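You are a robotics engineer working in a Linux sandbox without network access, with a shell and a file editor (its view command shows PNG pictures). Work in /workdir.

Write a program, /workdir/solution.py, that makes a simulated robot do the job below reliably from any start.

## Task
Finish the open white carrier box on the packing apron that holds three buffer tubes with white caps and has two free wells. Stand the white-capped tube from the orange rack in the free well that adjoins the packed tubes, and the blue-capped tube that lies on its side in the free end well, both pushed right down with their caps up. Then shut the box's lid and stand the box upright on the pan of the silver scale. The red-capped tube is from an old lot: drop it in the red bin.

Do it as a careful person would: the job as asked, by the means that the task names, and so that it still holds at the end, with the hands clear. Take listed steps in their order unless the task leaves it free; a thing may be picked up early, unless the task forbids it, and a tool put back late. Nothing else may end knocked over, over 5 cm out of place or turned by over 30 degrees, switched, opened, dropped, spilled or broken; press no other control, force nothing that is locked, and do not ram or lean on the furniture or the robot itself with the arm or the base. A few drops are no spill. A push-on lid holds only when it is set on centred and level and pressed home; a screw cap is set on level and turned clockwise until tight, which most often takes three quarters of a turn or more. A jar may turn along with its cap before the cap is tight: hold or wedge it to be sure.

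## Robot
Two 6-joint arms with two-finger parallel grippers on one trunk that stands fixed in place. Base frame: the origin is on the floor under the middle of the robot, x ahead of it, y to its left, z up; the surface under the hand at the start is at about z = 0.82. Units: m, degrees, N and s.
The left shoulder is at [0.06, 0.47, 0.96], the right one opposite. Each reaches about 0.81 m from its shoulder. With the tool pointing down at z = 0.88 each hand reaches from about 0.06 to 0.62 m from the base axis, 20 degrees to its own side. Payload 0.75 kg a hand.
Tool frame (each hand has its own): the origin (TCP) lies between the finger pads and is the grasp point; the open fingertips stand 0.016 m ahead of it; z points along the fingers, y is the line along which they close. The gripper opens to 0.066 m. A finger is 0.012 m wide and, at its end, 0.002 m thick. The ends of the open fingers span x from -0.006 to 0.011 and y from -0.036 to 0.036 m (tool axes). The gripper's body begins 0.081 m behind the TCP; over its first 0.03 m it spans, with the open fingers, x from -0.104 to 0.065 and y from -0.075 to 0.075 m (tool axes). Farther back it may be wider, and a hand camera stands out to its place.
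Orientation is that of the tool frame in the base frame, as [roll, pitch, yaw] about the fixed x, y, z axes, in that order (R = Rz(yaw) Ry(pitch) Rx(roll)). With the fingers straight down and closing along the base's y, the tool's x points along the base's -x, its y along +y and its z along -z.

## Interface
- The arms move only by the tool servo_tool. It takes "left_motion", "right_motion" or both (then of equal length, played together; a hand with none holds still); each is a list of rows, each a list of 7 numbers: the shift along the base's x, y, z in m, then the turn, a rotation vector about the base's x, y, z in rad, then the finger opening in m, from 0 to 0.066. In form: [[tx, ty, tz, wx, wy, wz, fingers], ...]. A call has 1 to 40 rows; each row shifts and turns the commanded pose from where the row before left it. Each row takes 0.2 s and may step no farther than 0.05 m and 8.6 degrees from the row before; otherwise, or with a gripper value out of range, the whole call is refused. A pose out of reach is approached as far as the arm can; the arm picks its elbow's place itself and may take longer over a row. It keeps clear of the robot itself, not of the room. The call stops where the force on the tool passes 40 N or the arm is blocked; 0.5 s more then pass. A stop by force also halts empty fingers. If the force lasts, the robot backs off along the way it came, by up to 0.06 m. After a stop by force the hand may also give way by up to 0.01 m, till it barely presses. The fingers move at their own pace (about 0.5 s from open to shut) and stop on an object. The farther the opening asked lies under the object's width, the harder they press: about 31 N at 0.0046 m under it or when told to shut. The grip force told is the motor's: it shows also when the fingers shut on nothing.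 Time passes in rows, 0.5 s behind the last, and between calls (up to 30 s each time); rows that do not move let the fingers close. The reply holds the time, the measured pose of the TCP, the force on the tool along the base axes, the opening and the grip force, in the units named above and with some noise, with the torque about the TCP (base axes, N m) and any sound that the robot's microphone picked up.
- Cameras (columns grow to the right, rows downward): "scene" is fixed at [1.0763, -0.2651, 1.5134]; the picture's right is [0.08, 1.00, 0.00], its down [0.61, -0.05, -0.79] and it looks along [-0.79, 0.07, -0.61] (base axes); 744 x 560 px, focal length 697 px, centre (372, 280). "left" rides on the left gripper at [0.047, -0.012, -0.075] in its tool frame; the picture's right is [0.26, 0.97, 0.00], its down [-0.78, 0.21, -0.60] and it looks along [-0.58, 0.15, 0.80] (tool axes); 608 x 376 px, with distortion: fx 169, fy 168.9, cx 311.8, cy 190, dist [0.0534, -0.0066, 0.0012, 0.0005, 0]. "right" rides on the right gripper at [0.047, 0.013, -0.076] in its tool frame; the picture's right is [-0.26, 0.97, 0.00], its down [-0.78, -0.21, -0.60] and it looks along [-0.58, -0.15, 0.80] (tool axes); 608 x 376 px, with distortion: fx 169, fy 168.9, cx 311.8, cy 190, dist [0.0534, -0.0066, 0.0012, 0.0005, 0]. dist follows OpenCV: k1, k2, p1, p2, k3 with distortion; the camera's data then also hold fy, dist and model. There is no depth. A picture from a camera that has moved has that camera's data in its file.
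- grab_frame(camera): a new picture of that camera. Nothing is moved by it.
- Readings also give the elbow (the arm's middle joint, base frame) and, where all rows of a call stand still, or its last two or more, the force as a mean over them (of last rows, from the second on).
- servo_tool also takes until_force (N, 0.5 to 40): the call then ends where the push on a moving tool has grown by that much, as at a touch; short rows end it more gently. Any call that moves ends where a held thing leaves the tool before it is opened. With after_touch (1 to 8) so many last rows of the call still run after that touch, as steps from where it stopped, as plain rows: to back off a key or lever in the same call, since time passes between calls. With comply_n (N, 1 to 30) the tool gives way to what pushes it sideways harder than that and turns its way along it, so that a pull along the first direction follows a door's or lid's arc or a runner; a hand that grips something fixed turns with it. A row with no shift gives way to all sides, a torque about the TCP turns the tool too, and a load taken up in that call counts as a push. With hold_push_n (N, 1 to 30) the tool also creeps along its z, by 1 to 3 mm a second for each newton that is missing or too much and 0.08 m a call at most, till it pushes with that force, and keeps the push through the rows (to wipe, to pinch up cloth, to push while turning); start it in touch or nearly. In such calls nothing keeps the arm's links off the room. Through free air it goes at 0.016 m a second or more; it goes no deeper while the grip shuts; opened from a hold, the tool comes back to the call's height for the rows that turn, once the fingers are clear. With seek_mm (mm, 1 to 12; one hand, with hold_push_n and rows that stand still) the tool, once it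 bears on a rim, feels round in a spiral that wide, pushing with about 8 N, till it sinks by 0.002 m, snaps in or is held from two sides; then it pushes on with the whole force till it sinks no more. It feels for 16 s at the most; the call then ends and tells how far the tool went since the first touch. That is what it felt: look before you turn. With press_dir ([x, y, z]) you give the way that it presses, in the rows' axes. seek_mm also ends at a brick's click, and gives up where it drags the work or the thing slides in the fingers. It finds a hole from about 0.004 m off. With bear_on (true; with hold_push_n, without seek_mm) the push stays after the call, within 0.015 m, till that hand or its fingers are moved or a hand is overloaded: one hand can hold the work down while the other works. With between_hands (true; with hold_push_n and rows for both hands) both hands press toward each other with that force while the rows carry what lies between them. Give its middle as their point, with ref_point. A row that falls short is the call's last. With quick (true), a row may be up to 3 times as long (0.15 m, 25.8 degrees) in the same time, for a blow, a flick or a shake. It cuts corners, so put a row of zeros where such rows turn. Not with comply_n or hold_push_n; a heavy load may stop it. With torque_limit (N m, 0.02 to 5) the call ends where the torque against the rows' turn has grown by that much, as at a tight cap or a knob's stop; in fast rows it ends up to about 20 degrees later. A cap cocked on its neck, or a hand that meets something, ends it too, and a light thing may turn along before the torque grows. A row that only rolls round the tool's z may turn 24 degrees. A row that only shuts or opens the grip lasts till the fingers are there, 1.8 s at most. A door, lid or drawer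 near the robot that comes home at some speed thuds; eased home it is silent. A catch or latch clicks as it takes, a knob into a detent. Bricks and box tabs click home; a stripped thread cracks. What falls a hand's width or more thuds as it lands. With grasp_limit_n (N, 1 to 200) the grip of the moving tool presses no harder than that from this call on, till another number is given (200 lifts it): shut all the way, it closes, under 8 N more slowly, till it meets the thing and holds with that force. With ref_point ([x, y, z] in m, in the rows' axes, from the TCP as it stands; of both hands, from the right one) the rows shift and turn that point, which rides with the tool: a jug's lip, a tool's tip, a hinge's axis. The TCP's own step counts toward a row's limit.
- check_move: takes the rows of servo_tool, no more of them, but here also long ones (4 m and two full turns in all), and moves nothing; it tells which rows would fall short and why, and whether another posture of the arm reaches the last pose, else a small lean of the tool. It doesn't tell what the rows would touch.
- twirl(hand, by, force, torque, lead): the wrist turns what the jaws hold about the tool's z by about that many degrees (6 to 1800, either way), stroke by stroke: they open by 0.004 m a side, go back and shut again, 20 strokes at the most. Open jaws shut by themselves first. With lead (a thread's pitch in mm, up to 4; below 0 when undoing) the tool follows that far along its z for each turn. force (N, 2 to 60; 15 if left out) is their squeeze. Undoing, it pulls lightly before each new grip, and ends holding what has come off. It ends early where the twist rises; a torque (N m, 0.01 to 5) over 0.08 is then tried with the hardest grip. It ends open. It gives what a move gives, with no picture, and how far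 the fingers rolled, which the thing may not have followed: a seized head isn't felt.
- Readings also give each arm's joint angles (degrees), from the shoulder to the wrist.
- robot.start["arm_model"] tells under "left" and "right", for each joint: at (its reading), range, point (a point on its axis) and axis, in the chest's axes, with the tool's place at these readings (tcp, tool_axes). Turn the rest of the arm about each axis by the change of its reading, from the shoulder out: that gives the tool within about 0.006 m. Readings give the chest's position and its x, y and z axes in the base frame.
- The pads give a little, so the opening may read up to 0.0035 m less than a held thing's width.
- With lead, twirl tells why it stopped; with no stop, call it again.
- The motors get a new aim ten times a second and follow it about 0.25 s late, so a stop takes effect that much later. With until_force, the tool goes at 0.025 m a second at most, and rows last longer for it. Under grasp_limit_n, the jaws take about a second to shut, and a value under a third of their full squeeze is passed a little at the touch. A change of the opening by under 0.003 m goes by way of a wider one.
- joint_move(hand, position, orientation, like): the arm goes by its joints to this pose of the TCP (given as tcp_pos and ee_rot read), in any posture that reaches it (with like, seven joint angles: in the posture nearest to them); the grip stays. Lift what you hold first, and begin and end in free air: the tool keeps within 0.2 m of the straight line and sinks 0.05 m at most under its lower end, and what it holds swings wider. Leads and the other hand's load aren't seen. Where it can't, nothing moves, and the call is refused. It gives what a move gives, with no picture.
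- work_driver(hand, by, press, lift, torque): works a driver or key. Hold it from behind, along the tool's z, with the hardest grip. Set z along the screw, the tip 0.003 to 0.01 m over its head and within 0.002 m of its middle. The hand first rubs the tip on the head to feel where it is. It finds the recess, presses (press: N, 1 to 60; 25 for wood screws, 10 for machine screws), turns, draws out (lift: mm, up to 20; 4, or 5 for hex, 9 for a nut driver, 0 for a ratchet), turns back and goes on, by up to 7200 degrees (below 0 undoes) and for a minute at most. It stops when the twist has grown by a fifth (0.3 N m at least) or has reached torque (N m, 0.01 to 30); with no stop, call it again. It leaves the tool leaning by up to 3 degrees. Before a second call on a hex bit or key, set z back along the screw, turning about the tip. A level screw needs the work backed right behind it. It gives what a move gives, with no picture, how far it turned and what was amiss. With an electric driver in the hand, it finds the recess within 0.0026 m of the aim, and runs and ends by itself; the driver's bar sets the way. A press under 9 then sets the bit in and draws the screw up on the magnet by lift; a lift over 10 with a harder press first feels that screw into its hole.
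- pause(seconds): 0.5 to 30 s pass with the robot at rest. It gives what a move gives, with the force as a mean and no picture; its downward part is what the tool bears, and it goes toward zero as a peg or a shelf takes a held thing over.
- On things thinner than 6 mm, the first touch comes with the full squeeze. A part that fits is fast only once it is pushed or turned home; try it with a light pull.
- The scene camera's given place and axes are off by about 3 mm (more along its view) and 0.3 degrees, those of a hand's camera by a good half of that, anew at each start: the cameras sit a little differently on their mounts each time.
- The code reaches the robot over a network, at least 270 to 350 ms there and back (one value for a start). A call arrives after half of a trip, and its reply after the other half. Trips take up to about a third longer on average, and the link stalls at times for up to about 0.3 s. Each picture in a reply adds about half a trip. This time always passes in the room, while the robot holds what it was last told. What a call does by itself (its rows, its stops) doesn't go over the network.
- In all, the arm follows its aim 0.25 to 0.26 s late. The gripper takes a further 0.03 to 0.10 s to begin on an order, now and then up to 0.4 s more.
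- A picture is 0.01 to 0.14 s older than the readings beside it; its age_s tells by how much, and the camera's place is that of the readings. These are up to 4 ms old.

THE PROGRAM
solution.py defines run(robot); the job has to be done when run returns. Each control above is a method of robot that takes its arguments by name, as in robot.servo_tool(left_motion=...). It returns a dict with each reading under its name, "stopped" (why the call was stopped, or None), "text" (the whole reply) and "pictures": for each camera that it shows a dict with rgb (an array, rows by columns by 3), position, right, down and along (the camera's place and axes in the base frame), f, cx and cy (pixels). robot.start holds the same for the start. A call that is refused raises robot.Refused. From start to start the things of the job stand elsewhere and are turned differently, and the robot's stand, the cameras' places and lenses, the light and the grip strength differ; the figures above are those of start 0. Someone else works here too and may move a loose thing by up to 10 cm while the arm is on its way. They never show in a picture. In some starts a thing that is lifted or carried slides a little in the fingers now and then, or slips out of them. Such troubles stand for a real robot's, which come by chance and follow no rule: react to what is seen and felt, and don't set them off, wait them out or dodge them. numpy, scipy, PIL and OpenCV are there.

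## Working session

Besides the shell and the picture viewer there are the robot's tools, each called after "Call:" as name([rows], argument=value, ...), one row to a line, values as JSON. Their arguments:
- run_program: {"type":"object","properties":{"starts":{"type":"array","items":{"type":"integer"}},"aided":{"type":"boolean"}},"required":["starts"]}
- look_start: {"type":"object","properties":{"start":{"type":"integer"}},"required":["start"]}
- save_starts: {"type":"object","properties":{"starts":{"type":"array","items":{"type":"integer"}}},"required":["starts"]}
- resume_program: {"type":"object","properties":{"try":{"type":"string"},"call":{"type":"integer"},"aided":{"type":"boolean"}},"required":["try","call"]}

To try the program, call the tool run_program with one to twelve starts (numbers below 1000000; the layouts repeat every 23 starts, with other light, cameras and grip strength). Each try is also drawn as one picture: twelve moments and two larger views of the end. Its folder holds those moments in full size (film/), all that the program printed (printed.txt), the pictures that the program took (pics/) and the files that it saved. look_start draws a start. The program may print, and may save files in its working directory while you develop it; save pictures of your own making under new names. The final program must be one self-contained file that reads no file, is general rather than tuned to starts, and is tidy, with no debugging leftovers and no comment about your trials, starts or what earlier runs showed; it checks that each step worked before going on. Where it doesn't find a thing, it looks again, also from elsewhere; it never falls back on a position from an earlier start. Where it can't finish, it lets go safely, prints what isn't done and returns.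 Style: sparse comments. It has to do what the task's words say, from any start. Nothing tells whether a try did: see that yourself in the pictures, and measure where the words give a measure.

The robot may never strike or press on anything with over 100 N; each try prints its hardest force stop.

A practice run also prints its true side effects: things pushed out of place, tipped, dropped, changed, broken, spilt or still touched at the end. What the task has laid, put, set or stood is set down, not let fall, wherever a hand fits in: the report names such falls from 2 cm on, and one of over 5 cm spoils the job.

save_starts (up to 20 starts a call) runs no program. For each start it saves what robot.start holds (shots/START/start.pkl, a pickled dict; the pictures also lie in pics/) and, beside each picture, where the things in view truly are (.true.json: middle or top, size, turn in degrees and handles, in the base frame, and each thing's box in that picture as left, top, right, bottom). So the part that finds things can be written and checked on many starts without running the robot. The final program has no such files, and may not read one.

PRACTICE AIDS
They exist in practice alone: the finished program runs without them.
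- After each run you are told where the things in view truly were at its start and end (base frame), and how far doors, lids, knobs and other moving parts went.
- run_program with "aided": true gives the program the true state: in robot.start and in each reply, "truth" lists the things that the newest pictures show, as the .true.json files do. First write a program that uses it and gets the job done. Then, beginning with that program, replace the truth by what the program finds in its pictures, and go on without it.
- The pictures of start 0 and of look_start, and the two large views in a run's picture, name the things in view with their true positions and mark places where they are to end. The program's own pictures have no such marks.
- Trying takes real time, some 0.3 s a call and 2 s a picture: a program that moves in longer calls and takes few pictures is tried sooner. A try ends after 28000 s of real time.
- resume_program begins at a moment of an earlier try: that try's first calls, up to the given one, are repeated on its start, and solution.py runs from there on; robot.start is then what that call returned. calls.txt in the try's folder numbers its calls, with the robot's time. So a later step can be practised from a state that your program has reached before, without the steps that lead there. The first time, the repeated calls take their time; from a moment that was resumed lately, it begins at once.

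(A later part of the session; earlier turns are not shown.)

```bash
cd /workdir && cat parts/e_rig.py parts/f_find.py
```

```text
# ---------------------------------------------------------------- the robot among the things

SIDES = ("left", "right")
PARKED = np.radians([-5, -25, 108, 0, 85, 0])
CAPS = {WHITE_TUBE: None, BLUE_TUBE: BLUE, RED_TUBE: RED}
BLOCKS = {BOX: [((-BOX_X, -BOX_Y, 0), (BOX_X, BOX_Y, BOX_TOP))],
          "lid": [((0.016, -BOX_Y, 0.056), (0.023, BOX_Y, 0.072)), ((0.0125, -BOX_Y, 0.072), (0.02, BOX_Y, 0.076))],
          SPARE: [((-0.022, -0.067, -0.006), (0.022, 0.067, 0)), ((-0.023, -0.047, 0), (0.023, 0.047, 0.076))],
          RACK: [((-RACK_X, -RACK_Y, 0), (RACK_X, RACK_Y, RACK_TOP))],
          SCALE: [((-x, -y, 0), (x, y, SCALE_TOP)) for x, y in ((SCALE_X, 0.058), (0.072, 0.065), (0.065, SCALE_Y))],
          BIN: [((-0.052, -0.072, 0), (0.052, 0.072, 0.07))],
          **{tube: [((-CAP_R, -CAP_R, TIP[2]), (CAP_R, CAP_R, CAP / 2))] for tube in CAPS}}


def cheapest(options, what, most=12):
    cost, *choice = min(options, key=lambda option: option[0], default=(np.inf,))
    PLAN(what, cost, choice)
    if not cost < most:
        raise Unreachable(f"no way to {what}")
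    return choice


def finger_points(width):
    corners = [finger_corners(width, side) for side in (-1, 1)]
    return np.vstack([c[a] + (c[b] - c[a]) * share for c in corners for share in np.linspace(0, 1, 5)
                      for a, b in (([0, 1, 8, 9], [7, 2, 15, 10]), ([7, 2, 15, 10], [6, 3, 14, 11]))])


class Rig:
    def __init__(self, robot):
        self.robot, self.state, self.world, self.lid = robot, robot.start, World(), 120.0
        self.arms = {side: Arm(self, side) for side in SIDES}
        self.world.put("scene camera", View(robot.start["pictures"]["scene"]).pose, spread([0.003, 0.003, 0.005], 0.3))

    def other(self, arm):
        return self.arms[SIDES[arm.side == "left"]]

    def look(self, source, picture=None):
        view = View(picture or self.robot.grab_frame(camera=source)["pictures"][source])
        if source in self.arms:
            self.world.loosen(source, np.full(6, 0.015))
        view.camera = source + " camera"
        view.pose, view.unmasked = self.world.pose(view.camera), view.free.copy()
        for arm in self.arms.values():
            parts = [finger_corners(arm.width, side) for side in (-1, 1)]
            if arm.side != source:
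                parts += HAND_PARTS
            for part in parts:
                points = arm.tool @ part
                points = points[(view.pose.inv @ points)[:, 2] > 0.01]
                if len(points) > 2:
                    cover(view.free, view.project(points), 0, 2)
        return view

    def match(self, view, name, shape, loose=0.0, noise=(0.25 * MM, 0.4), begin=None):
        """Fits a thing's shape in a view, as far as the world and a further covariance let it move."""
        view.pose = self.world.pose(view.camera)
        prior, H = self.world.pose(name), self.world.between(name, view.camera)[1]
        cov = H @ self.world.cov @ H.T + spread(*noise) + loose
        if begin:
            found = fit(shape, [view], prior, cov, begin, (3, 2, 1.5, 1.5))
        else:
            rows = in_picture(view, prior, shape(prior.inv @ view.pose.p))[0][::5]
            J = pixel_jacobian(view, prior, rows[:, :3]).reshape(-1, 6)
            play = np.sqrt((J @ cov * J).sum() / max(len(rows), 1))
            found = search(shape, [view], prior, cov, int(np.clip(150 * play ** 2, 400, 20000)), 2 + int(min(play, 8) / 2))
        found.loose, found.revision = loose, (H, cov, found.pose.minus(prior), found.cov)
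        return found

    def observe(self, view, name, shape, least=0.42, wider=(), **options):
        """Lets the world learn from a view of a thing, which may have moved by one of the wider covariances."""
        found = self.match(view, name, shape, **options)
        for loose in wider:
            if found.merit < least + 0.2:
                moved = self.match(view, name, shape, loose, **options)
                found = moved if moved.merit > found.merit + 0.025 else found
        TRACE(self, view, name, shape, found, least)
        if found.merit > least:
            self.world.blur(name, found.loose)
            self.world.revise(*found.revision)
        return found.merit > least

    def calibrate(self, arm, view):
        view.free, masked = view.unmasked, view.free
        self.observe(view, arm.side, finger_shape(arm.width), 0.55, noise=(0.4 * MM, 0.05))
        view.free, view._slopes = masked, {}

    def body(self, arm, q):
        """Points on the hand and the arm behind the fingers, with their radii."""
        joints = arm.chain.links(q)[2]
        limbs = np.vstack([np.linspace(joints[1], joints[2], 6), np.linspace(joints[2], joints[4], 9)])
        return np.vstack([arm.tool_at(q) @ HAND_BODY, limbs]), np.r_[np.zeros(len(HAND_BODY)), np.full(15, 0.045)]

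    def surroundings(self, arm, skip=(), others=(), depth=np.inf):
        """A function that gives the distance of points from the bench, the things and the other arm's postures."""
        blocks = [(self.world.pose(name).inv, *np.array(block)) for name in THINGS
                  if self.world.knows(name) and name not in skip and name != arm.load
                  for block in BLOCKS[name] + BLOCKS["lid"] * (name == BOX and self.lid > 45)]
        other, trees = self.other(arm), []
        for q in others:
            points, radii = self.body(other, q)
            tree = cKDTree(np.vstack([points, other.tool_at(q) @ self.tips(other)]))
            trees.append((tree, np.pad(radii, (0, tree.n - len(radii)))))

        def distance(points, bench=BENCH):
            gaps = [points[:, 2] - bench, np.hypot(*points[:, :2].T) - 0.05, depth - points[:, 0]]
            for tree, radii in trees:
                apart, nearest = tree.query(points)
                gaps.append(apart - radii[nearest] - 0.012)
            for inverse, low, high in blocks:
                d = np.abs(inverse @ points - (low + high) / 2) - (high - low) / 2
                gaps.append(np.linalg.norm(np.maximum(d, 0), axis=1) + np.minimum(d.max(1), 0))
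            return np.min(gaps, 0)

        return distance

    def tips(self, arm, width=None):
        """Points on the fingers and on what they hold, in the tool's frame."""
        held = [self.world.value[arm.load] @ block_points(*BLOCKS[arm.load][0])] if arm.load else []
        return np.vstack([finger_points(arm.width if width is None else width), *held])

    def room(self, arm, q, distance, tips, bench=BENCH):
        """Clearance of the hand's body and of its tips."""
        points, radii = self.body(arm, q)
        return (distance(points) - radii).min(), distance(arm.tool_at(q) @ tips, bench).min()

    def cost(self, arm, goal, distance, tips, gap):
        """How awkward a pose is, with the fingers wanted a gap away from everything but the bench."""
        q = arm.joints(goal)
        if q is None:
            return np.inf
        body, tip = self.room(arm, q, distance, tips, 0.0)
        return arm.chain.strain(q) + np.exp((0.012 - body) / 0.008) + np.exp((gap - tip) / 0.002)

    def park(self, arm):
        if np.abs(arm.q - PARKED).max() > 0.1:
            self.travel(arm, PARKED)

    def park_both(self):
        for arm in sorted(self.arms.values(), key=lambda arm: -arm.tool.p[2]):
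            self.park(arm)

    def travel(self, arm, goal, opening=None, clear=0.04):
        """Goes to a pose or to joint angles, and back again if it is stopped on the way."""
        goal = arm.joints(goal) if isinstance(goal, Pose) else goal
        if goal is None:
            raise Unreachable(f"the {arm.side} arm does not reach")
        path = [arm.q] + self.route(arm, goal, opening, clear)
        if not arm.follow(path[1:], opening):
            reached = np.argmin([norm(q - arm.q) for q in path])
            arm.follow(path[max(reached - 1, 0)::-1])
            raise Failed(f"the {arm.side} arm was stopped on its way")

    def route(self, arm, goal, opening, clear):
        """The lowest way to joint angles that keeps clear of everything."""
        distance, tips = self.surroundings(arm, others=[self.other(arm).q]), self.tips(arm, opening)
        ends = [min(self.room(arm, q, distance, tips)) for q in (arm.q, goal)]
        best = (-np.inf, None)
        for lift in (0, 0.02, 0.04, 0.065, 0.1, 0.15, 0.22):
            stops = [arm.q, self.raised(arm, arm.q, lift), self.raised(arm, goal, lift), goal]
            path = [q for a, b in zip(stops, stops[1:]) if np.abs(a - b).max() > 1e-4 for q in arm.sweep(a, b)] or [goal]
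            places = np.array([arm.chain.forward(q).p for q in [arm.q] + path])
            gone = np.cumsum(np.linalg.norm(np.diff(places, axis=0), axis=1))
            wanted = np.minimum(np.minimum(ends[0] + 0.25 * gone, ends[1] + 0.25 * (gone[-1] - gone)) - 0.004, clear)
            spare = min(min(self.room(arm, q, distance, tips)) - w for q, w in zip(path, wanted))
            best = max(best, (spare, path), key=lambda pair: pair[0])
            if spare > 0:
                break
        ROUTE(arm, lift, best[0], ends)
        if best[0] < -0.75 * clear:
            raise Unreachable(f"no clear way for the {arm.side} arm")
        return best[1]

    @staticmethod
    def raised(arm, q, height):
        """The hand straight above where it is at q, or else lifted from the shoulder."""
        above = arm.joints(arm.tool_at(q).shifted(height * Z), q)
        if above is None or arm.chain.strain(above) > 0.3 + arm.chain.strain(q):
            above = q + np.eye(6)[1] * height / arm.chain.jacobian(q)[2, 1]
        return above


# ---------------------------------------------------------------- finding things

UPRIGHT, LYING = Pose(BENCH * Z), Pose((BENCH + CAP_R) * Z, tool_axes(0, 92))
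# How a thing rests and how well its level is known; a spot on it, the cue (channel, size, contrast) that marks the
# spot and the radius at which the cue has faded; from how far to look closely; the merit that proves it is the thing.
Sign = namedtuple("Sign", "rest level spot cue radius far proof")
SIGNS = {RACK: Sign(UPRIGHT, 0.2 * MM, RACK_TOP * Z, (ORANGE, 151, 0.3), None, 0.19, 0.33),
         SCALE: Sign(UPRIGHT, 0.2 * MM, np.array([-58, -45, 20]) * MM, (GREY, 25, -0.25), 0.0155, 0.24, 0.4),
         BIN: Sign(UPRIGHT, 0.2 * MM, 0.035 * Z, (RED, 201, 0.4), None, 0.26, 0.34),
         BOX: Sign(UPRIGHT, 0.2 * MM, 0.049 * Z, (GREY, 25, 0.2), None, 0.16, 0.48),
         SPARE: Sign(UPRIGHT.shifted(0.006 * Z), 0.5 * MM, np.array([14, 58, 0]) * MM, (GREY, 61, -0.5), None, 0.2, 0.3),
         WHITE_TUBE: Sign(LYING, 0.3 * MM, 0 * Z, (GREY, 25, 0.06), None, 0.15, 0.42),
         BLUE_TUBE: Sign(LYING, 0.3 * MM, 0 * Z, (BLUE, 25, 0.12), 0.018, 0.15, 0.27),
         RED_TUBE: Sign(LYING.shifted(0.002 * Z), 2 * MM, 0 * Z, (RED, 25, 0.16), 0.018, 0.15, 0.3)}
APRON, NEAR_SIDE = np.array([[0.235, -0.62], [0.72, 0.62]]), 0.51
LOOKOUTS = [np.array([x, y, BENCH]) for x in (0.35, 0.55) for y in (0, 0.22, -0.22, 0.42, -0.42)]


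def standing(shift, yaw):
    """Covariance of a thing that stands on the bench."""
    return spread([shift, shift, 0.2 * MM], [0.15, 0.15, yaw])


class Scout(Rig):
    def __init__(self, robot):
        super().__init__(robot)
        self.packed, self.last = 3, {}

    def bare_shape(self, name):
        if name in CAPS:
            return tube_shape(CAPS[name])
        return {BOX: box_shape(min(self.packed, 4), self.lid), SPARE: spare_shape, RACK: rack_shape,
                SCALE: scale_shape, BIN: bin_shape}[name]

    def shape(self, name):
        """A thing's shape, less what the box, the packed caps or the rack hide of a tube."""
        if name not in CAPS:
            return self.bare_shape(name)
        outline, plates, sunk = tube_shape(CAPS[name], self.world.pose(name).R[2, 2] > 0.8), [], None
        if self.world.knows(BOX):
            box = self.world.between(BOX, name)[0]
            caps = (np.array([-CAP_R, BOX_Y, 0.047]), 2 * CAP_R * X, (0.5 * MM - self.packed * PITCH - 0.002) * Y)
            plates = [(box @ corner, box.R @ u, box.R @ v) for corner, u, v in box_plates(self.lid) + [caps]]
        if self.world.knows(RACK):
            tube = self.world.between(name, RACK)[0]
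            sunk = tube if (np.abs(tube.p[:2]) < (RACK_X, RACK_Y)).all() else None

        def shape(eye):
            rows = clear_of_plates(outline(eye), eye, plates)
            return rows[(sunk @ rows[:, :3])[:, 2] > RACK_TOP] if sunk else rows

        return shape

    def in_sight(self, view, name, share=0.6):
        pose, view.pose = self.world.pose(name), self.world.pose(view.camera)
        rows = self.shape(name)(pose.inv @ view.pose.p)
        return len(in_picture(view, pose, rows)[0]) > share * len(rows)

    def see(self, view, name, least=0.42, wider=()):
        return self.observe(view, name, self.shape(name), least, wider)

    def survey(self, source, but=None, picture=None):
        """Takes a picture and learns from the larger things in it where the camera truly is."""
        view = self.look(source, picture)
        for name in (RACK, SCALE, BOX):
            if name != but and self.world.knows(name) and self.in_sight(view, name):
                self.see(view, name)
        view.pose = self.world.pose(view.camera)
        return view

    def eyeing(self, arm, target, far, head, dip, roll=0):
        """The tool's pose that shows a target just clear of the fingertips."""
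        camera, sight = self.world.value[arm.camera].p, about(Z, head) @ about(Y, dip) @ X
        R = tool_axes(head, 98 - dip, roll)
        return holding(aligning(R @ unit([-0.16, -10 * camera[1], 1]), sight) @ R, target - far * sight, camera)

    def peer(self, target, far, but=None, depth=np.inf, opening=OPEN, steep=88, facing=0):
        """Looks down on a place with the free hand that gets there best."""
        options = []
        for arm in (arm for arm in self.arms.values() if not arm.load):
            swing, distance = wrap(heading(target - arm.chain.shoulder) - facing), self.surroundings(arm, depth=depth)
            for share, dip in product((0, 0.25, 0.5, 1), (88, 75, 62, 50, 35)):
                goal = self.eyeing(arm, target, far, facing + share * swing, dip)
                cost = ((steep - dip) / 30) ** 2 + (share * swing / steep) ** 2 + norm(goal.p - arm.tool.p)
                options.append((cost + self.cost(arm, goal, distance, finger_points(opening), 0.02), arm, goal))
        arm, goal = cheapest(options, "look there")
        self.park(self.other(arm))
        self.travel(arm, goal, opening)
        return self.survey(arm.side, but)

    def lookouts(self, name, last, scene):
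        """Views that may show a thing: the scene camera's, then the hands', beginning where the thing was last."""
        targets = LOOKOUTS if last is None else sorted([last, *LOOKOUTS], key=lambda target: norm(target - last))
        for i, target in enumerate(targets[:4 if name == SPARE else None]):
            if name != BOX and i in (0, 2):
                if i or not scene:
                    self.park_both()
                yield self.survey("scene") if i or not scene else scene
            with suppress(Unreachable):
                yield self.peer(target, 0.28, depth=np.inf if target is last else NEAR_SIDE, opening=0.01)

    def candidates(self, view, name, near=None, within=0.05):
        sign = SIGNS[name]
        pixels, taken = view.spots(*sign.cue), np.zeros_like(view.free)
        if not len(pixels):
            return []
        for other in (other for other in (RACK, BIN, BOX, SPARE) if self.world.knows(other)):
            corners = self.world.pose(other) @ np.vstack([block_points(*block) for block in BLOCKS[other]])
            if (view.pose.inv @ corners)[:, 2].min() > 0.02:
                cover(taken, view.project(corners), 1, 4)
        places = view.onto(pixels, (sign.rest @ sign.spot)[2])
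        keep = ((places[:, :2] > APRON[0]) & (places[:, :2] < APRON[1])).all(1) & (taken[tuple(pixels.astype(int).T[::-1])] == 0)
        keep &= np.linalg.norm(places - view.pose.p, axis=1) < view.f[0] / 350
        if near is not None:
            keep &= np.linalg.norm(places[:, :2] - near[:2], axis=1) < within
        if sign.radius and keep.any():
            channel, _, contrast = sign.cue
            keep[keep] = view.contrast(places[keep], sign.radius, channel, np.sign(contrast)) > 0.7 * abs(contrast)
        fits = hunt(view, self.bare_shape(name), sign.rest, sign.spot, pixels[keep])
        for found in fits:
            found.merit += self.caps_merit(view, name, found.pose)
        HUNT(self, view, name, sorted(fits, key=lambda found: -found.merit))
        return sorted(fits, key=lambda found: -found.merit)

    def caps_merit(self, view, name, pose):
        """What the caps say for or against a find: the box must show three, a tube's must have its colour."""
        if name == BOX and self.lid > 45:
            caps = np.vstack(cap_rings(3))
            return 0.4 * (fit(lambda eye: caps, [view], pose, spread(0.4 * MM, 0.5), reaches=(2, 1.5)).score - 0.6)
        if name not in CAPS:
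            return 0.0
        places = pose @ np.outer((-0.002, 0, 0.002), Z)
        tints = {channel: view.contrast(places, 0.018, channel, rank=6).min() for channel in (BLUE, RED)}
        own = tints.pop(CAPS[name], 0.15)
        return min(1.5 * (own - 0.15), 0.15) - 2 * max(max(tints.values()) - 0.1, 0) * (name == WHITE_TUBE)

    def adopt(self, view, name, found):
        """Puts a thing into the world where a hunt found it."""
        sign, axis = SIGNS[name], 2 if name in CAPS else 0
        R = about(Z, heading(found.pose.R[:, axis]) - heading(sign.rest.R[:, axis])) @ sign.rest.R
        pose = Pose((*found.pose.p[:2], sign.rest.p[2]), R)
        self.world.put(name, pose, level_spread(pose, [0.03, 0.03, sign.level], [0.2, 0.2, 10]))
        self.observe(view, name, self.shape(name), -1, begin=found.pose)

    def find(self, name, scene=None):
        """Hunts for a thing in one view after another, and has a close look at what may be it."""
        sign, last, wrong = SIGNS[name], self.last.get(name), []
        for view in self.lookouts(name, last, scene):
            for found in self.candidates(view, name, last if name == WHITE_TUBE else None, 0.2)[:2]:
                if name in (RACK, SCALE, BIN, SPARE) and found.merit > sign.proof + 0.06:
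                    return self.adopt(view, name, found)
                spot = found.pose @ sign.spot
                if found.merit < 0.7 * sign.proof or any(norm(spot - other) < 0.025 for other in wrong):
                    continue
                wrong.append(spot)
                trusted = name in (RACK, RED_TUBE) or (last is not None and norm(spot - last) < 0.14)
                with suppress(Unreachable):
                    close = self.peer(found.pose @ (sign.spot * Z), sign.far, depth=np.inf if trusted else NEAR_SIDE)
                    for better in self.candidates(close, name, spot)[:1]:
                        if better.merit > sign.proof:
                            return self.adopt(close, name, better)
        raise Missing(f"the {name} is nowhere to be seen")

    def find_in_rack(self, name):
        """Looks for the hole from which a pale tube stands out."""
        view = self.peer(self.world.pose(RACK) @ (0.03 * Z), 0.19, RACK)
        if not self.see(view, RACK, 0.36, [standing(0.01, 6)]):
            raise Lost(RACK)
        view.pose, rack = self.world.pose(view.camera), self.world.pose(RACK)
        tint = sample(view.channels[ORANGE], view.project(rack @ (RACK_HOLES[:, None] + np.outer((0, 0.004, 0.008, 0.014), Z))))
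        pale = (np.median(tint) - tint.max(1)) / np.median(tint)
        note('holes', pale.round(2), np.median(tint))
        if pale.max() > 0.3:
            place = Pose(RACK_HOLES[pale.argmax()] * (1, 1, 0) + 0.003 * Z - TIP)
            self.world.put(name, place, spread([0.7 * MM, 0.7 * MM, 0.3 * MM], [1, 1, 0.1]), RACK)
            self.see(view, name, 0.3)
        else:
            self.last[name] = rack.p

    def lose(self, name):
        """Forgets where a thing is, but for where to begin looking."""
        place = np.r_[self.world.pose(name).p[:2], BENCH]
        self.world.forget(name)
        if name == RACK and self.world.parent.get(WHITE_TUBE) == RACK:
            self.world.forget(WHITE_TUBE)
        self.last[name] = place
        if name == WHITE_TUBE and norm(place - self.world.pose(RACK).p) < 0.1:
            del self.last[name]

    def need(self, *names):
        for name in names:
            if name == WHITE_TUBE and not self.world.knows(name) and name not in self.last:
                self.need(RACK)
                self.find_in_rack(name)
            if not self.world.knows(name):
                self.find(name)

    def look_round(self):
        pictures = self.robot.start["pictures"]
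        for arm in self.arms.values():
            self.calibrate(arm, self.look(arm.side, pictures[arm.side]))
        scene = self.look("scene", pictures["scene"])
        for name in (RACK, BIN, SPARE, SCALE, BOX):
            with suppress(Failed):
                self.find(name, scene)
```

```bash
cd /workdir && cat parts/g_job.py
```

```text
# ---------------------------------------------------------------- the job

GRIP, FINGERTIP = np.array([3.3, 0, 11]) * MM, np.array([3.3, 0, 16]) * MM
WELLS = {WHITE_TUBE: -PITCH * Y, BLUE_TUBE: -2 * PITCH * Y}
SLIP = spread([0.002, 0.3 * MM, 0.002], [1.5, 6, 0.01])
REGRASP = 5  # the cost of having to set a thing down and take it anew
NUDGED = [standing(0.003, 3)]
# Folding the lid with the fingers astride the box: the front fingertip's x and z in the box's frame (mm),
# the hand's tilt over the box (degrees), the opening (mm), and the steps taken to get there.
FOLD = [(-20, 40, 0, 60, 1), (-12, 46, 0, 25, 4), (-12, 46, 32, 25, 3), (-19, 49, 32, 25, 1), (-25, 49, 32, 25, 1),
        (-25, 34, 32, 25, 2)]


class Job(Scout):
    def holder(self, name):
        return next((arm for arm in self.arms.values() if arm.load == name), None)

    def check_on(self, arm, name, least=0.4, wider=NUDGED):
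        """Looks at a thing with a hand's camera; it must be where it was, or else the rack that it stands in."""
        view = self.survey(arm.side, name)
        if not self.see(view, name, least, wider):
            if self.world.parent[name] != RACK:
                raise Lost(name)
            if not self.see(view, RACK, 0.33):
                raise Lost(RACK)

    def confirm(self, name, views, least):
        """A larger thing must be where it was, in one of the views that should show it well."""
        views = [view for view in views if self.in_sight(view, name, 0.5)]
        if not any([self.see(view, name, least, [standing(0.005, 3)]) for view in views]):
            raise Lost(name)

    # ------------------------------------------------------------ picking a tube up

    def grasps(self, name):
        """Ways to take a tube: the lean from its axis if by the cap, the tool's axes, the point gripped in the tube's frame."""
        axis = self.world.pose(name).R[:, 2]
        if axis[2] > 0.7:
            return [(lean, aligning(Z, axis) @ tool_axes(head, lean), 0 * Z) for lean in (35, 45, 55) for head in range(-180, 180, 10)]
        by_cap = [(lean, tool_axes(heading(-axis), 90 - lean, 180), 0 * Z) for lean in (62, 66, 70, 76, 83)]
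        by_waist = [(None, tool_axes(heading(axis), lean, roll), TIP / 3) for lean in range(-45, 46, 15) for roll in (0, 180)]
        return by_waist + by_cap * (name in WELLS)

    def plan_pick(self, name):
        tube, options = self.world.pose(name), []
        for arm in self.arms.values():
            distance, tips, onward = self.surroundings(arm, [name]), finger_points(0.024), {}
            for lean, R, point in self.grasps(name):
                cost = self.cost(arm, holding(R, tube @ point, GRIP), distance, tips, 0.002)
                if cost < np.inf:
                    if lean not in onward:
                        held = Pose(GRIP, tool_axes(0, lean or 0).T)
                        ways = self.ways_to_bin(arm) if name == RED_TUBE else self.ways_in(arm, name, held) if lean else []
                        onward[lean] = min([REGRASP] + [way[0] for way in ways])
                    options.append((cost + onward[lean] + (0 if lean else (angle(R[:, 2], -Z) / 40) ** 2), arm, R, point))
        return cheapest(options, f"take the {name}", 30)

    def pick(self, name):
        arm, R, point = self.plan_pick(name)
        self.park(self.other(arm))
        planned = self.world.pose(name)
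        lying, back = planned.R[2, 2] < 0.7, unit(Z - R[:, 2])

        def at(way):
            tube = self.world.pose(name)
            turned = about(Z, lying * (heading(tube.R[:, 2]) - heading(planned.R[:, 2])))
            return holding(turned @ R, tube @ point + way * back, GRIP)

        self.travel(arm, at(0.06), 0.045)
        self.check_on(arm, name, 0.22, [level_spread(planned, [0.003, 0.003, 0.2 * MM], [0.2, 0.2, 5])] * int(lying))
        for way in (0.025, 0.009):
            arm.move(at(way), 0.01, opening=0.028)
            self.check_on(arm, name, 0.22, ())
        arm.settle(at(-0.7 * MM * lying), 1.1 * MM, point=GRIP)
        if not 0.006 < arm.grip(0, grasp_limit_n=200) < 0.016:
            arm.grip(0.028)
            arm.move(at(0.05), 0.01)
            raise Lost(name)
        held = self.world.between(name, arm.side)[0]
        note('gripped', arm.width, fmt(held.p))
        pinched = Pose(held.p * (1, 0, 1), aligning(held.R[:, 2], held.R[:, 2] * (1, 0, 1)) @ held.R)
        pinched.R = np.c_[np.cross(Y, pinched.R[:, 2]), Y, pinched.R[:, 2]]
        self.world.put(name, pinched, spread([0.001, 0.3 * MM, 0.001], [1, 2.5, 0.01]), arm.side)
        arm.move(arm.tool.shifted((0.025 if lying else 0.035) * Z), 0.007)
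        self.see(self.survey(arm.side), name, 0.3, [SLIP])
        note('held', fmt(self.world.value[name].p), angle(self.world.value[name].R[:, 2], -Z))
        return arm

    # ------------------------------------------------------------ standing it in its well

    def over_well(self, name, held, head, height, aside=0 * Z):
        """The tool's pose that has the held tube's tip at a height over its well, the cap a little off the lid."""
        R = tool_axes(head, angle(held.R[:, 2], -Z))
        R = aligning(R @ held.R[:, 2], (-0.05, 0, 1)) @ R
        return self.world.pose(BOX) @ holding(R, WELLS[name] + aside + height * Z, held @ TIP)

    @staticmethod
    def below_cap(held):
        """How much lower than by its cap a tube is held."""
        return max(-(held.inv @ GRIP)[2] - 0.001, 0)

    def ways_in(self, arm, name, held):
        if self.below_cap(held) > 0.008:
            return []
        distance, tips = self.surroundings(arm, [name]), finger_points(0.016)
        return [(self.cost(arm, self.over_well(name, held, head, 0.031), distance, tips, 0.0) + (head / 70) ** 2, head)
                for head in range(-60, 61, 10)]

    def post_watcher(self, arm, postures, target, across):
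        """Puts the hand's camera where it sees the target from the side of the other hand's heading."""
        distance = self.surroundings(arm, others=postures, depth=max(NEAR_SIDE, target[0] + 0.08))
        tips, options = finger_points(OPEN), []
        for swing, dip in product((-120, -100, -80, -60, 60, 80, 100, 120), (25, 37, 50)):
            if abs(wrap(across + swing - self.world.pose(BOX).yaw)) < 102:
                for roll, far in product((180, 135, -135, 90, -90, 0), (0.125, 0.16, 0.2, 0.26)):
                    goal = self.eyeing(arm, target, far, across + swing, dip, roll)
                    cost = ((abs(swing) - 90) / 50) ** 2 + ((dip - 45) / 25) ** 2 + 10 * (far - 0.125)
                    options.append((cost + self.cost(arm, goal, distance, tips, 0.015), goal, swing, dip, roll, far))
        self.travel(arm, cheapest(options, "watch the box")[0], OPEN)
        self.survey(arm.side)

    def track(self, name, sources, whole=False):
        """Looks at the box and the held tube; gives the tip's place over its well."""
        self.world.blur(BOX, standing(0.3 * MM, 0.3))
        self.world.blur(name, SLIP * (0.3 if whole else 0.01))
        views = [self.look(source) for source in sources]
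        if not any([self.see(view, BOX, wider=NUDGED) for view in views]):
            raise Lost(BOX)
        seen = [self.see(view, name, 0.4, [4 * SLIP] * (whole and view is views[0])) for view in views]
        tube = self.world.between(name, BOX)[0]
        note('tip', fmt(tube @ TIP - WELLS[name]), np.degrees(tube.R[:2, 2]).round(1), 'held', fmt(self.world.value[name].p), TRUTH(self, '', self.world.pose(name) @ (-0.019 * Z)), STATE(self))
        return tube @ TIP - WELLS[name], seen

    def insert(self, arm, name):
        head, = cheapest(self.ways_in(arm, name, self.world.value[name]), f"put the {name} in", 20)
        watcher = self.other(arm)

        def at(height, aside=0 * Z):
            return self.over_well(name, self.world.value[name], head, height, aside)

        self.park(watcher)
        self.travel(arm, at(0.066), clear=0.025)
        self.track(name, [arm.side])
        box, sources = self.world.pose(BOX), [arm.side, "scene"]
        with suppress(Unreachable):
            postures = [q for q in (arm.q, arm.joints(at(0.024))) if q is not None]
            self.post_watcher(watcher, postures, box @ (WELLS[name] + 0.052 * Z), box.yaw + head)
            sources = [watcher.side, arm.side]
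        for attempt in range(12):
            aside = about(Z, 137 * attempt - 94) @ X * 0.45 * MM * np.sqrt(max(attempt - 1, 0))
            arm.move(at(0.06), 0.008)
            tip, seen = self.track(name, sources, True)
            if norm(tip[:2]) > 0.004 or not (seen[0] or (any(seen) and attempt > 1)):
                continue
            arm.move(at(0.046), 0.006)
            self.track(name, sources)
            arm.move(at(0.04, aside), 0.005)
            for _ in range(3):
                arm.settle(at(WELL_MOUTH + 0.003, aside), np.array([0.4, 0.4, 1.2]) * MM, 5, self.world.value[name] @ TIP)
                if np.abs(self.track(name, sources)[0] - aside)[:2].max() < 0.55 * MM:
                    break
            arm.move(at(WELL_MOUTH - 0.004, aside), 0.003)
            if self.track(name, sources)[0][2] < WELL_MOUTH - 0.0015:
                arm.move(at(0.019 + self.below_cap(self.world.value[name])), 0.003)
                if (self.world.between(name, BOX)[0] @ TIP)[2] < WELL_MOUTH - 0.004:
                    break
        else:
            raise Failed(f"the {name} does not go into its well")
        note('IN after', attempt + 1)
        arm.grip(0.0165)
        self.assume_in_well(name)
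        arm.move(arm.tool.shifted(0.03 * Z - 0.025 * about(Z, box.yaw + head) @ X), 0.008)

    def assume_in_well(self, name):
        self.world.put(name, Pose(WELLS[name] + WELL_FLOOR * Z - TIP), spread([0.4 * MM, 0.4 * MM, 0.001], 1), BOX)

    def view_box(self, steep):
        box = self.world.pose(BOX)
        view = self.peer(box @ (0.045 * Z), 0.15, BOX, NEAR_SIDE + 0.02, steep=steep, facing=box.yaw)
        if not self.see(view, BOX, 0.35, NUDGED):
            raise Lost(BOX)
        return view

    def seated(self, name):
        """Whether a tube's cap shows in its well, level with the others."""
        view = self.view_box(60)
        top = ring(CAP / 2 * Z, 6.2 * MM, -1, 24, channel=CAPS[name] or GREY)
        found = self.match(view, name, lambda eye: top, spread([0, 0, 0.003], 0))
        tint = view.contrast(found.pose @ (CAP / 2 * Z)[None], 0.012, BLUE, rank=6)[0]
        proud = found.pose.minus(self.world.pose(name))[2]
        note('SEATED', '%.2f tint %.2f proud %.1f' % (found.merit, tint, proud / MM), TRUTH(self, '', self.world.pose(name) @ (-0.019 * Z)), STATE(self))
        return proud < 0.005 and (tint > 0.12 if CAPS[name] else found.merit > 0.35)

    def pack(self, name):
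        self.need(BOX, name)
        if self.world.parent[name] != BOX:
            self.insert(self.holder(name) or self.pick(name), name)
        if not self.seated(name):
            self.press(*self.lid_hand(), WELLS[name] + 0.046 * Z, 0.09)
            if not self.seated(name):
                raise Lost(name)
        self.packed += 1
        self.world.forget(name)

    # ------------------------------------------------------------ shutting the lid

    def astride(self, R, x, z, tilt, opening):
        tilted = about(Y, -tilt)
        return self.world.pose(BOX) @ holding(tilted @ R, (np.array([x, 0, z]) + tilted @ X * opening / 2) * MM, FINGERTIP)

    def lid_hand(self):
        """The arm, and its tool's axes in the box's frame, that best gets astride the box."""
        options = []
        for arm in self.arms.values():
            distance = self.surroundings(arm, [BOX, *WELLS])
            for head, lean in product((90, -90), (0, 12, -12, 24)):
                R = tool_axes(head, lean)
                costs = [self.cost(arm, self.astride(R, *key[:4]), distance, finger_points(key[3] * MM), 0.003) for key in FOLD[::5]]
                options.append((sum(costs) + (lean / 40) ** 2, arm, R))
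        arm, R = cheapest(options, "get at the lid", 20)
        self.park(self.other(arm))
        return arm, R

    def fold(self, arm, R):
        """One finger braces the box's front while the other brings the lid over and tucks it in."""
        self.travel(arm, self.astride(R, -23, 100, 0, 66), OPEN)
        self.check_on(arm, BOX)
        arm.move(self.astride(R, -23, 75, 0, 66))
        self.check_on(arm, BOX)
        arm.move(self.astride(R, *FOLD[0][:4]), 0.008, opening=FOLD[0][3] * MM)
        self.see(self.look(arm.side), BOX, wider=NUDGED)
        for before, after in zip(FOLD, FOLD[1:]):
            for key in np.linspace(before[:4], after[:4], after[4] + 1)[1:]:
                arm.move(self.astride(R, *key), 0.002, opening=key[3] * MM)
        note('folded', self.state.get('heard'))
        self.lid = 0.0
        arm.move(self.astride(R, -25, 58, 32, 25), 0.005)
        arm.move(self.astride(R, -25, 72, 0, 50), 0.01, opening=0.05)

    def press(self, arm, R, point, start):
        """Pushes the shut fingertips down from a height to a point in the box's frame."""
        def at(height):
            return self.world.pose(BOX) @ holding(R, point * (1, 1, 0) + height * Z, FINGERTIP)

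        self.travel(arm, at(start + 0.015), 0.04, 0.02)
        self.check_on(arm, BOX, 0.33)
        arm.move(at(start + 0.004), 0.005, opening=0.0)
        arm.settle(at(start), 0.001, point=FINGERTIP)
        arm.move(at(point[2]), 0.002, free=False)
        note('pressed', fmt(self.world.between(arm.side, BOX)[0] @ FINGERTIP), arm.value('ft_force'))
        arm.move(at(start + 0.022), 0.008)

    def lid_angle(self):
        view = self.view_box(30)
        merits = {lid: self.match(view, BOX, box_shape(4, lid)).merit for lid in (0.0, 12.0, 120.0)}
        note('LID', np.round(list(merits.values()), 2), STATE(self))
        return max(merits, key=merits.get)

    def shut(self):
        self.need(BOX)
        for _ in range(3):
            arm, R = self.lid_hand()
            if self.lid > 45:
                self.fold(arm, R)
            self.press(arm, R, np.array([-4.5, 0, 46]) * MM, 0.058)
            self.lid = self.lid_angle()
            if not self.lid:
                return
        raise Failed("the lid does not stay shut")

    # ------------------------------------------------------------ standing the box on the scale

    def on_pan(self, held, yaw, height):
        return self.world.pose(SCALE) @ flat(*(PAN + height * Z), yaw) @ held.inv

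    def ways_to_pan(self, arm, held):
        distance, tips = self.surroundings(arm, [BOX]), finger_points(0.04)
        return [(self.cost(arm, self.on_pan(held, yaw, 0), distance, tips, 0.003) + (wrap(2 * yaw) / 80) ** 2, yaw)
                for yaw in (0, 10, -10, 20, -20, 180, 170, -170)]

    def lift_box(self):
        options = []
        for arm in self.arms.values():
            distance = self.surroundings(arm, [BOX])
            for head, lean, roll in product((90, -90), (0, 15, 25, 35, 45), (0, 180)):
                grasp = holding(tool_axes(head, lean, roll), 0.032 * Z, GRIP)
                cost = self.cost(arm, self.world.pose(BOX) @ grasp, distance, finger_points(0.04), 0.003)
                if cost < np.inf:
                    options.append((cost + min(REGRASP, min(self.ways_to_pan(arm, grasp.inv))[0]) + (lean / 60) ** 2, arm, grasp))
        arm, grasp = cheapest(options, "carry the box", 20)
        self.park(self.other(arm))
        self.travel(arm, self.world.pose(BOX) @ grasp.shifted(0.065 * Z), 0.05)
        self.check_on(arm, BOX, 0.35)
        arm.move(self.world.pose(BOX) @ grasp.shifted(0.03 * Z), 0.01, opening=0.04)
        self.check_on(arm, BOX, 0.35)
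        arm.move(self.world.pose(BOX) @ grasp, 0.006)
        arm.settle(self.world.pose(BOX) @ grasp, 0.001, point=GRIP)
        arm.grip(0, grasp_limit_n=20)
        if not 0.016 < arm.grip(0) < 0.026:
            arm.grip(0.05)
            arm.move(arm.tool.shifted(0.06 * Z), 0.01)
            raise Lost(BOX)
        self.world.attach(BOX, arm.side, spread(0.5 * MM, 1))
        arm.move(arm.tool.shifted(0.012 * Z), 0.004)
        return arm

    def put_on_pan(self, arm):
        yaw, = cheapest(self.ways_to_pan(arm, self.world.value[BOX]), "reach the scale", 20)
        self.travel(arm, self.on_pan(self.world.value[BOX], yaw, 0.012), clear=0.012)
        views = [self.look(arm.side), self.look("scene")]
        self.confirm(SCALE, views, 0.33)
        self.see(views[0], BOX, 0.4, [spread(0.002, 4)])
        note('over', STATE(self), self.world.pose(BOX).p)
        for height in (0.004, -0.003):
            arm.move(self.on_pan(self.world.value[BOX], yaw, height), 0.002, free=height > 0)
        arm.grip(0.04)
        self.world.put(BOX, flat(*PAN, yaw), standing(0.002, 2), SCALE)
        arm.move(arm.tool.shifted(0.065 * Z), 0.008)

    def weigh(self):
        self.need(SCALE, BOX)
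        if self.world.parent[BOX] != SCALE:
            arm = self.holder(BOX) or self.lift_box()
            self.put_on_pan(arm)
            if self.see(self.look(arm.side), BOX, 0.4, NUDGED):
                note('WEIGHED', STATE(self), self.world.pose(BOX).p)
                return
        if not self.see(self.peer(self.world.pose(BOX) @ (0.03 * Z), 0.17, BOX, steep=55), BOX, 0.33, [standing(0.006, 6)]):
            raise Lost(BOX)

    # ------------------------------------------------------------ dropping the old tube

    def ways_to_bin(self, arm):
        distance, bin_ = self.surroundings(arm, [BIN, RED_TUBE]), self.world.pose(BIN)
        goals = [(lean, bin_ @ holding(tool_axes(head, lean, roll), 0.035 * Z, GRIP))
                 for head, lean, roll in product((90, -90), (0, 15), (0, 180))]
        return [(self.cost(arm, goal, distance, finger_points(0.03), 0.003) + lean / 50 + abs(heading(goal.R[:, 0]) % 360 - 180) / 360, goal)
                for lean, goal in goals]

    def put_in_bin(self, arm):
        goal, = cheapest(self.ways_to_bin(arm), "reach the bin", 20)
        self.travel(arm, goal.shifted(0.065 * Z), clear=0.025)
        self.confirm(BIN, [self.look(arm.side), self.look("scene")], 0.33)
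        arm.move(cheapest(self.ways_to_bin(arm), "reach the bin", 20)[0], 0.01)
        arm.grip(0.03)
        self.world.put(RED_TUBE, Pose(0.01 * Z, LYING.R), spread(0.02, 20), BIN)
        arm.move(arm.tool.shifted(0.09 * Z), 0.015)

    def discard(self):
        self.need(BIN, RED_TUBE)
        if self.world.parent[RED_TUBE] != BIN:
            arm = self.holder(RED_TUBE) or self.pick(RED_TUBE)
            self.put_in_bin(arm)
            if self.in_bin(self.look(arm.side)):
                return
        if not self.in_bin(self.peer(self.world.pose(BIN).p, 0.24)):
            raise Lost(RED_TUBE)

    def in_bin(self, view):
        """Whether something pale of a tube's size lies on the bin's red floor."""
        self.confirm(BIN, [view], 0.25)
        view.pose = self.world.pose(view.camera)
        at = view.project(self.world.pose(BIN) @ block_points((-0.038, -0.052, 0.008), (0.038, 0.057, 0.0081), 0.002))
        redness = sample(view.channels[RED], at)
        pale = (view.sees(at) & (redness < 0.3 * np.median(redness))).sum()
        note('IN BIN', pale, len(at), view.sees(at).mean(), np.median(redness))
        return pale > 50

    # ------------------------------------------------------------ keeping at it

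    def set_down(self, arm):
        """Puts what a hand holds on a free spot that both arms reach."""
        name, options = arm.load, []
        distance, tips, held = self.surroundings(arm, depth=NEAR_SIDE), self.tips(arm, arm.width + 0.016), self.world.value[name]
        for x, y, yaw, flip in product((0.29, 0.35, 0.41), np.arange(-4, 5) * 0.05, range(0, 360, 45), (0, 180)):
            pose = flat(x, y, 0, yaw) @ SIGNS[name].rest @ Pose(R=about(Z, flip))
            goal = pose @ held.inv
            if goal.R[2, 2] < -0.4 and distance(goal @ tips, 0.0).min() > 0.025:
                awkward = 2 + 2 * pose.R[0] @ (-X if name == BOX else Z)
                options.append((self.cost(arm, goal, distance, tips, 0.025) + (y / 0.08) ** 2 + abs(x - 0.36) / 0.1 + awkward, goal, pose))
        goal, pose = cheapest(options, f"set the {name} down", 30)
        self.travel(arm, goal.shifted(0.025 * Z), clear=0.02)
        arm.move(goal, 0.003)
        arm.grip(arm.width + 0.016)
        self.world.put(name, pose, level_spread(pose, [0.004, 0.004, 0.3 * MM], [0.2, 0.2, 5]))
        arm.move(goal.shifted(0.065 * Z), 0.008)

    def free_hands(self):
        for arm in self.arms.values():
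            if arm.load:
                self.set_down(arm)

    def achieve(self, step, *args):
        """Does a step; what is lost on the way is looked for anew, and after other trouble it is taken up afresh."""
        for tries_left in range(6, -1, -1):
            try:
                return step(*args)
            except Failed as trouble:
                note('TROUBLE', repr(trouble), self.robot.n)
                if isinstance(trouble, Lost):
                    self.mislaid(trouble.name)
                else:
                    self.free_hands()
                if not tries_left or isinstance(trouble, Missing):
                    raise

    def mislaid(self, name):
        """A tube that was lost right over its well may have dropped into it."""
        loose = name in WELLS and self.world.parent[name] is None and self.world.knows(BOX)
        if loose and norm((self.world.between(name, BOX)[0] @ TIP - WELLS[name])[:2]) < 0.01:
            self.assume_in_well(name)
        else:
            self.lose(name)


def run(robot):
    job = Job(RECORD(robot))
    job.look_round()
    carrier_steps = [("stand the white-capped tube in its well", job.pack, WHITE_TUBE),
                     ("stand the blue-capped tube in its well", job.pack, BLUE_TUBE),
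                     ("shut the lid", job.shut), ("stand the box on the scale", job.weigh)]
    for steps in (carrier_steps, [("drop the red-capped tube in the bin", job.discard)]):
        try:
            while steps:
                note('STEP', steps[0][0], job.robot.n, job.state['time_s'])
                job.achieve(*steps[0][1:])
                steps.pop(0)
        except Failed as trouble:
            note('FAILED', trouble)
            print(f"Not done ({trouble}): {', '.join(step[0] for step in steps)}.")
            with suppress(Failed):
                job.free_hands()
    with suppress(Failed):
        job.park_both()
```

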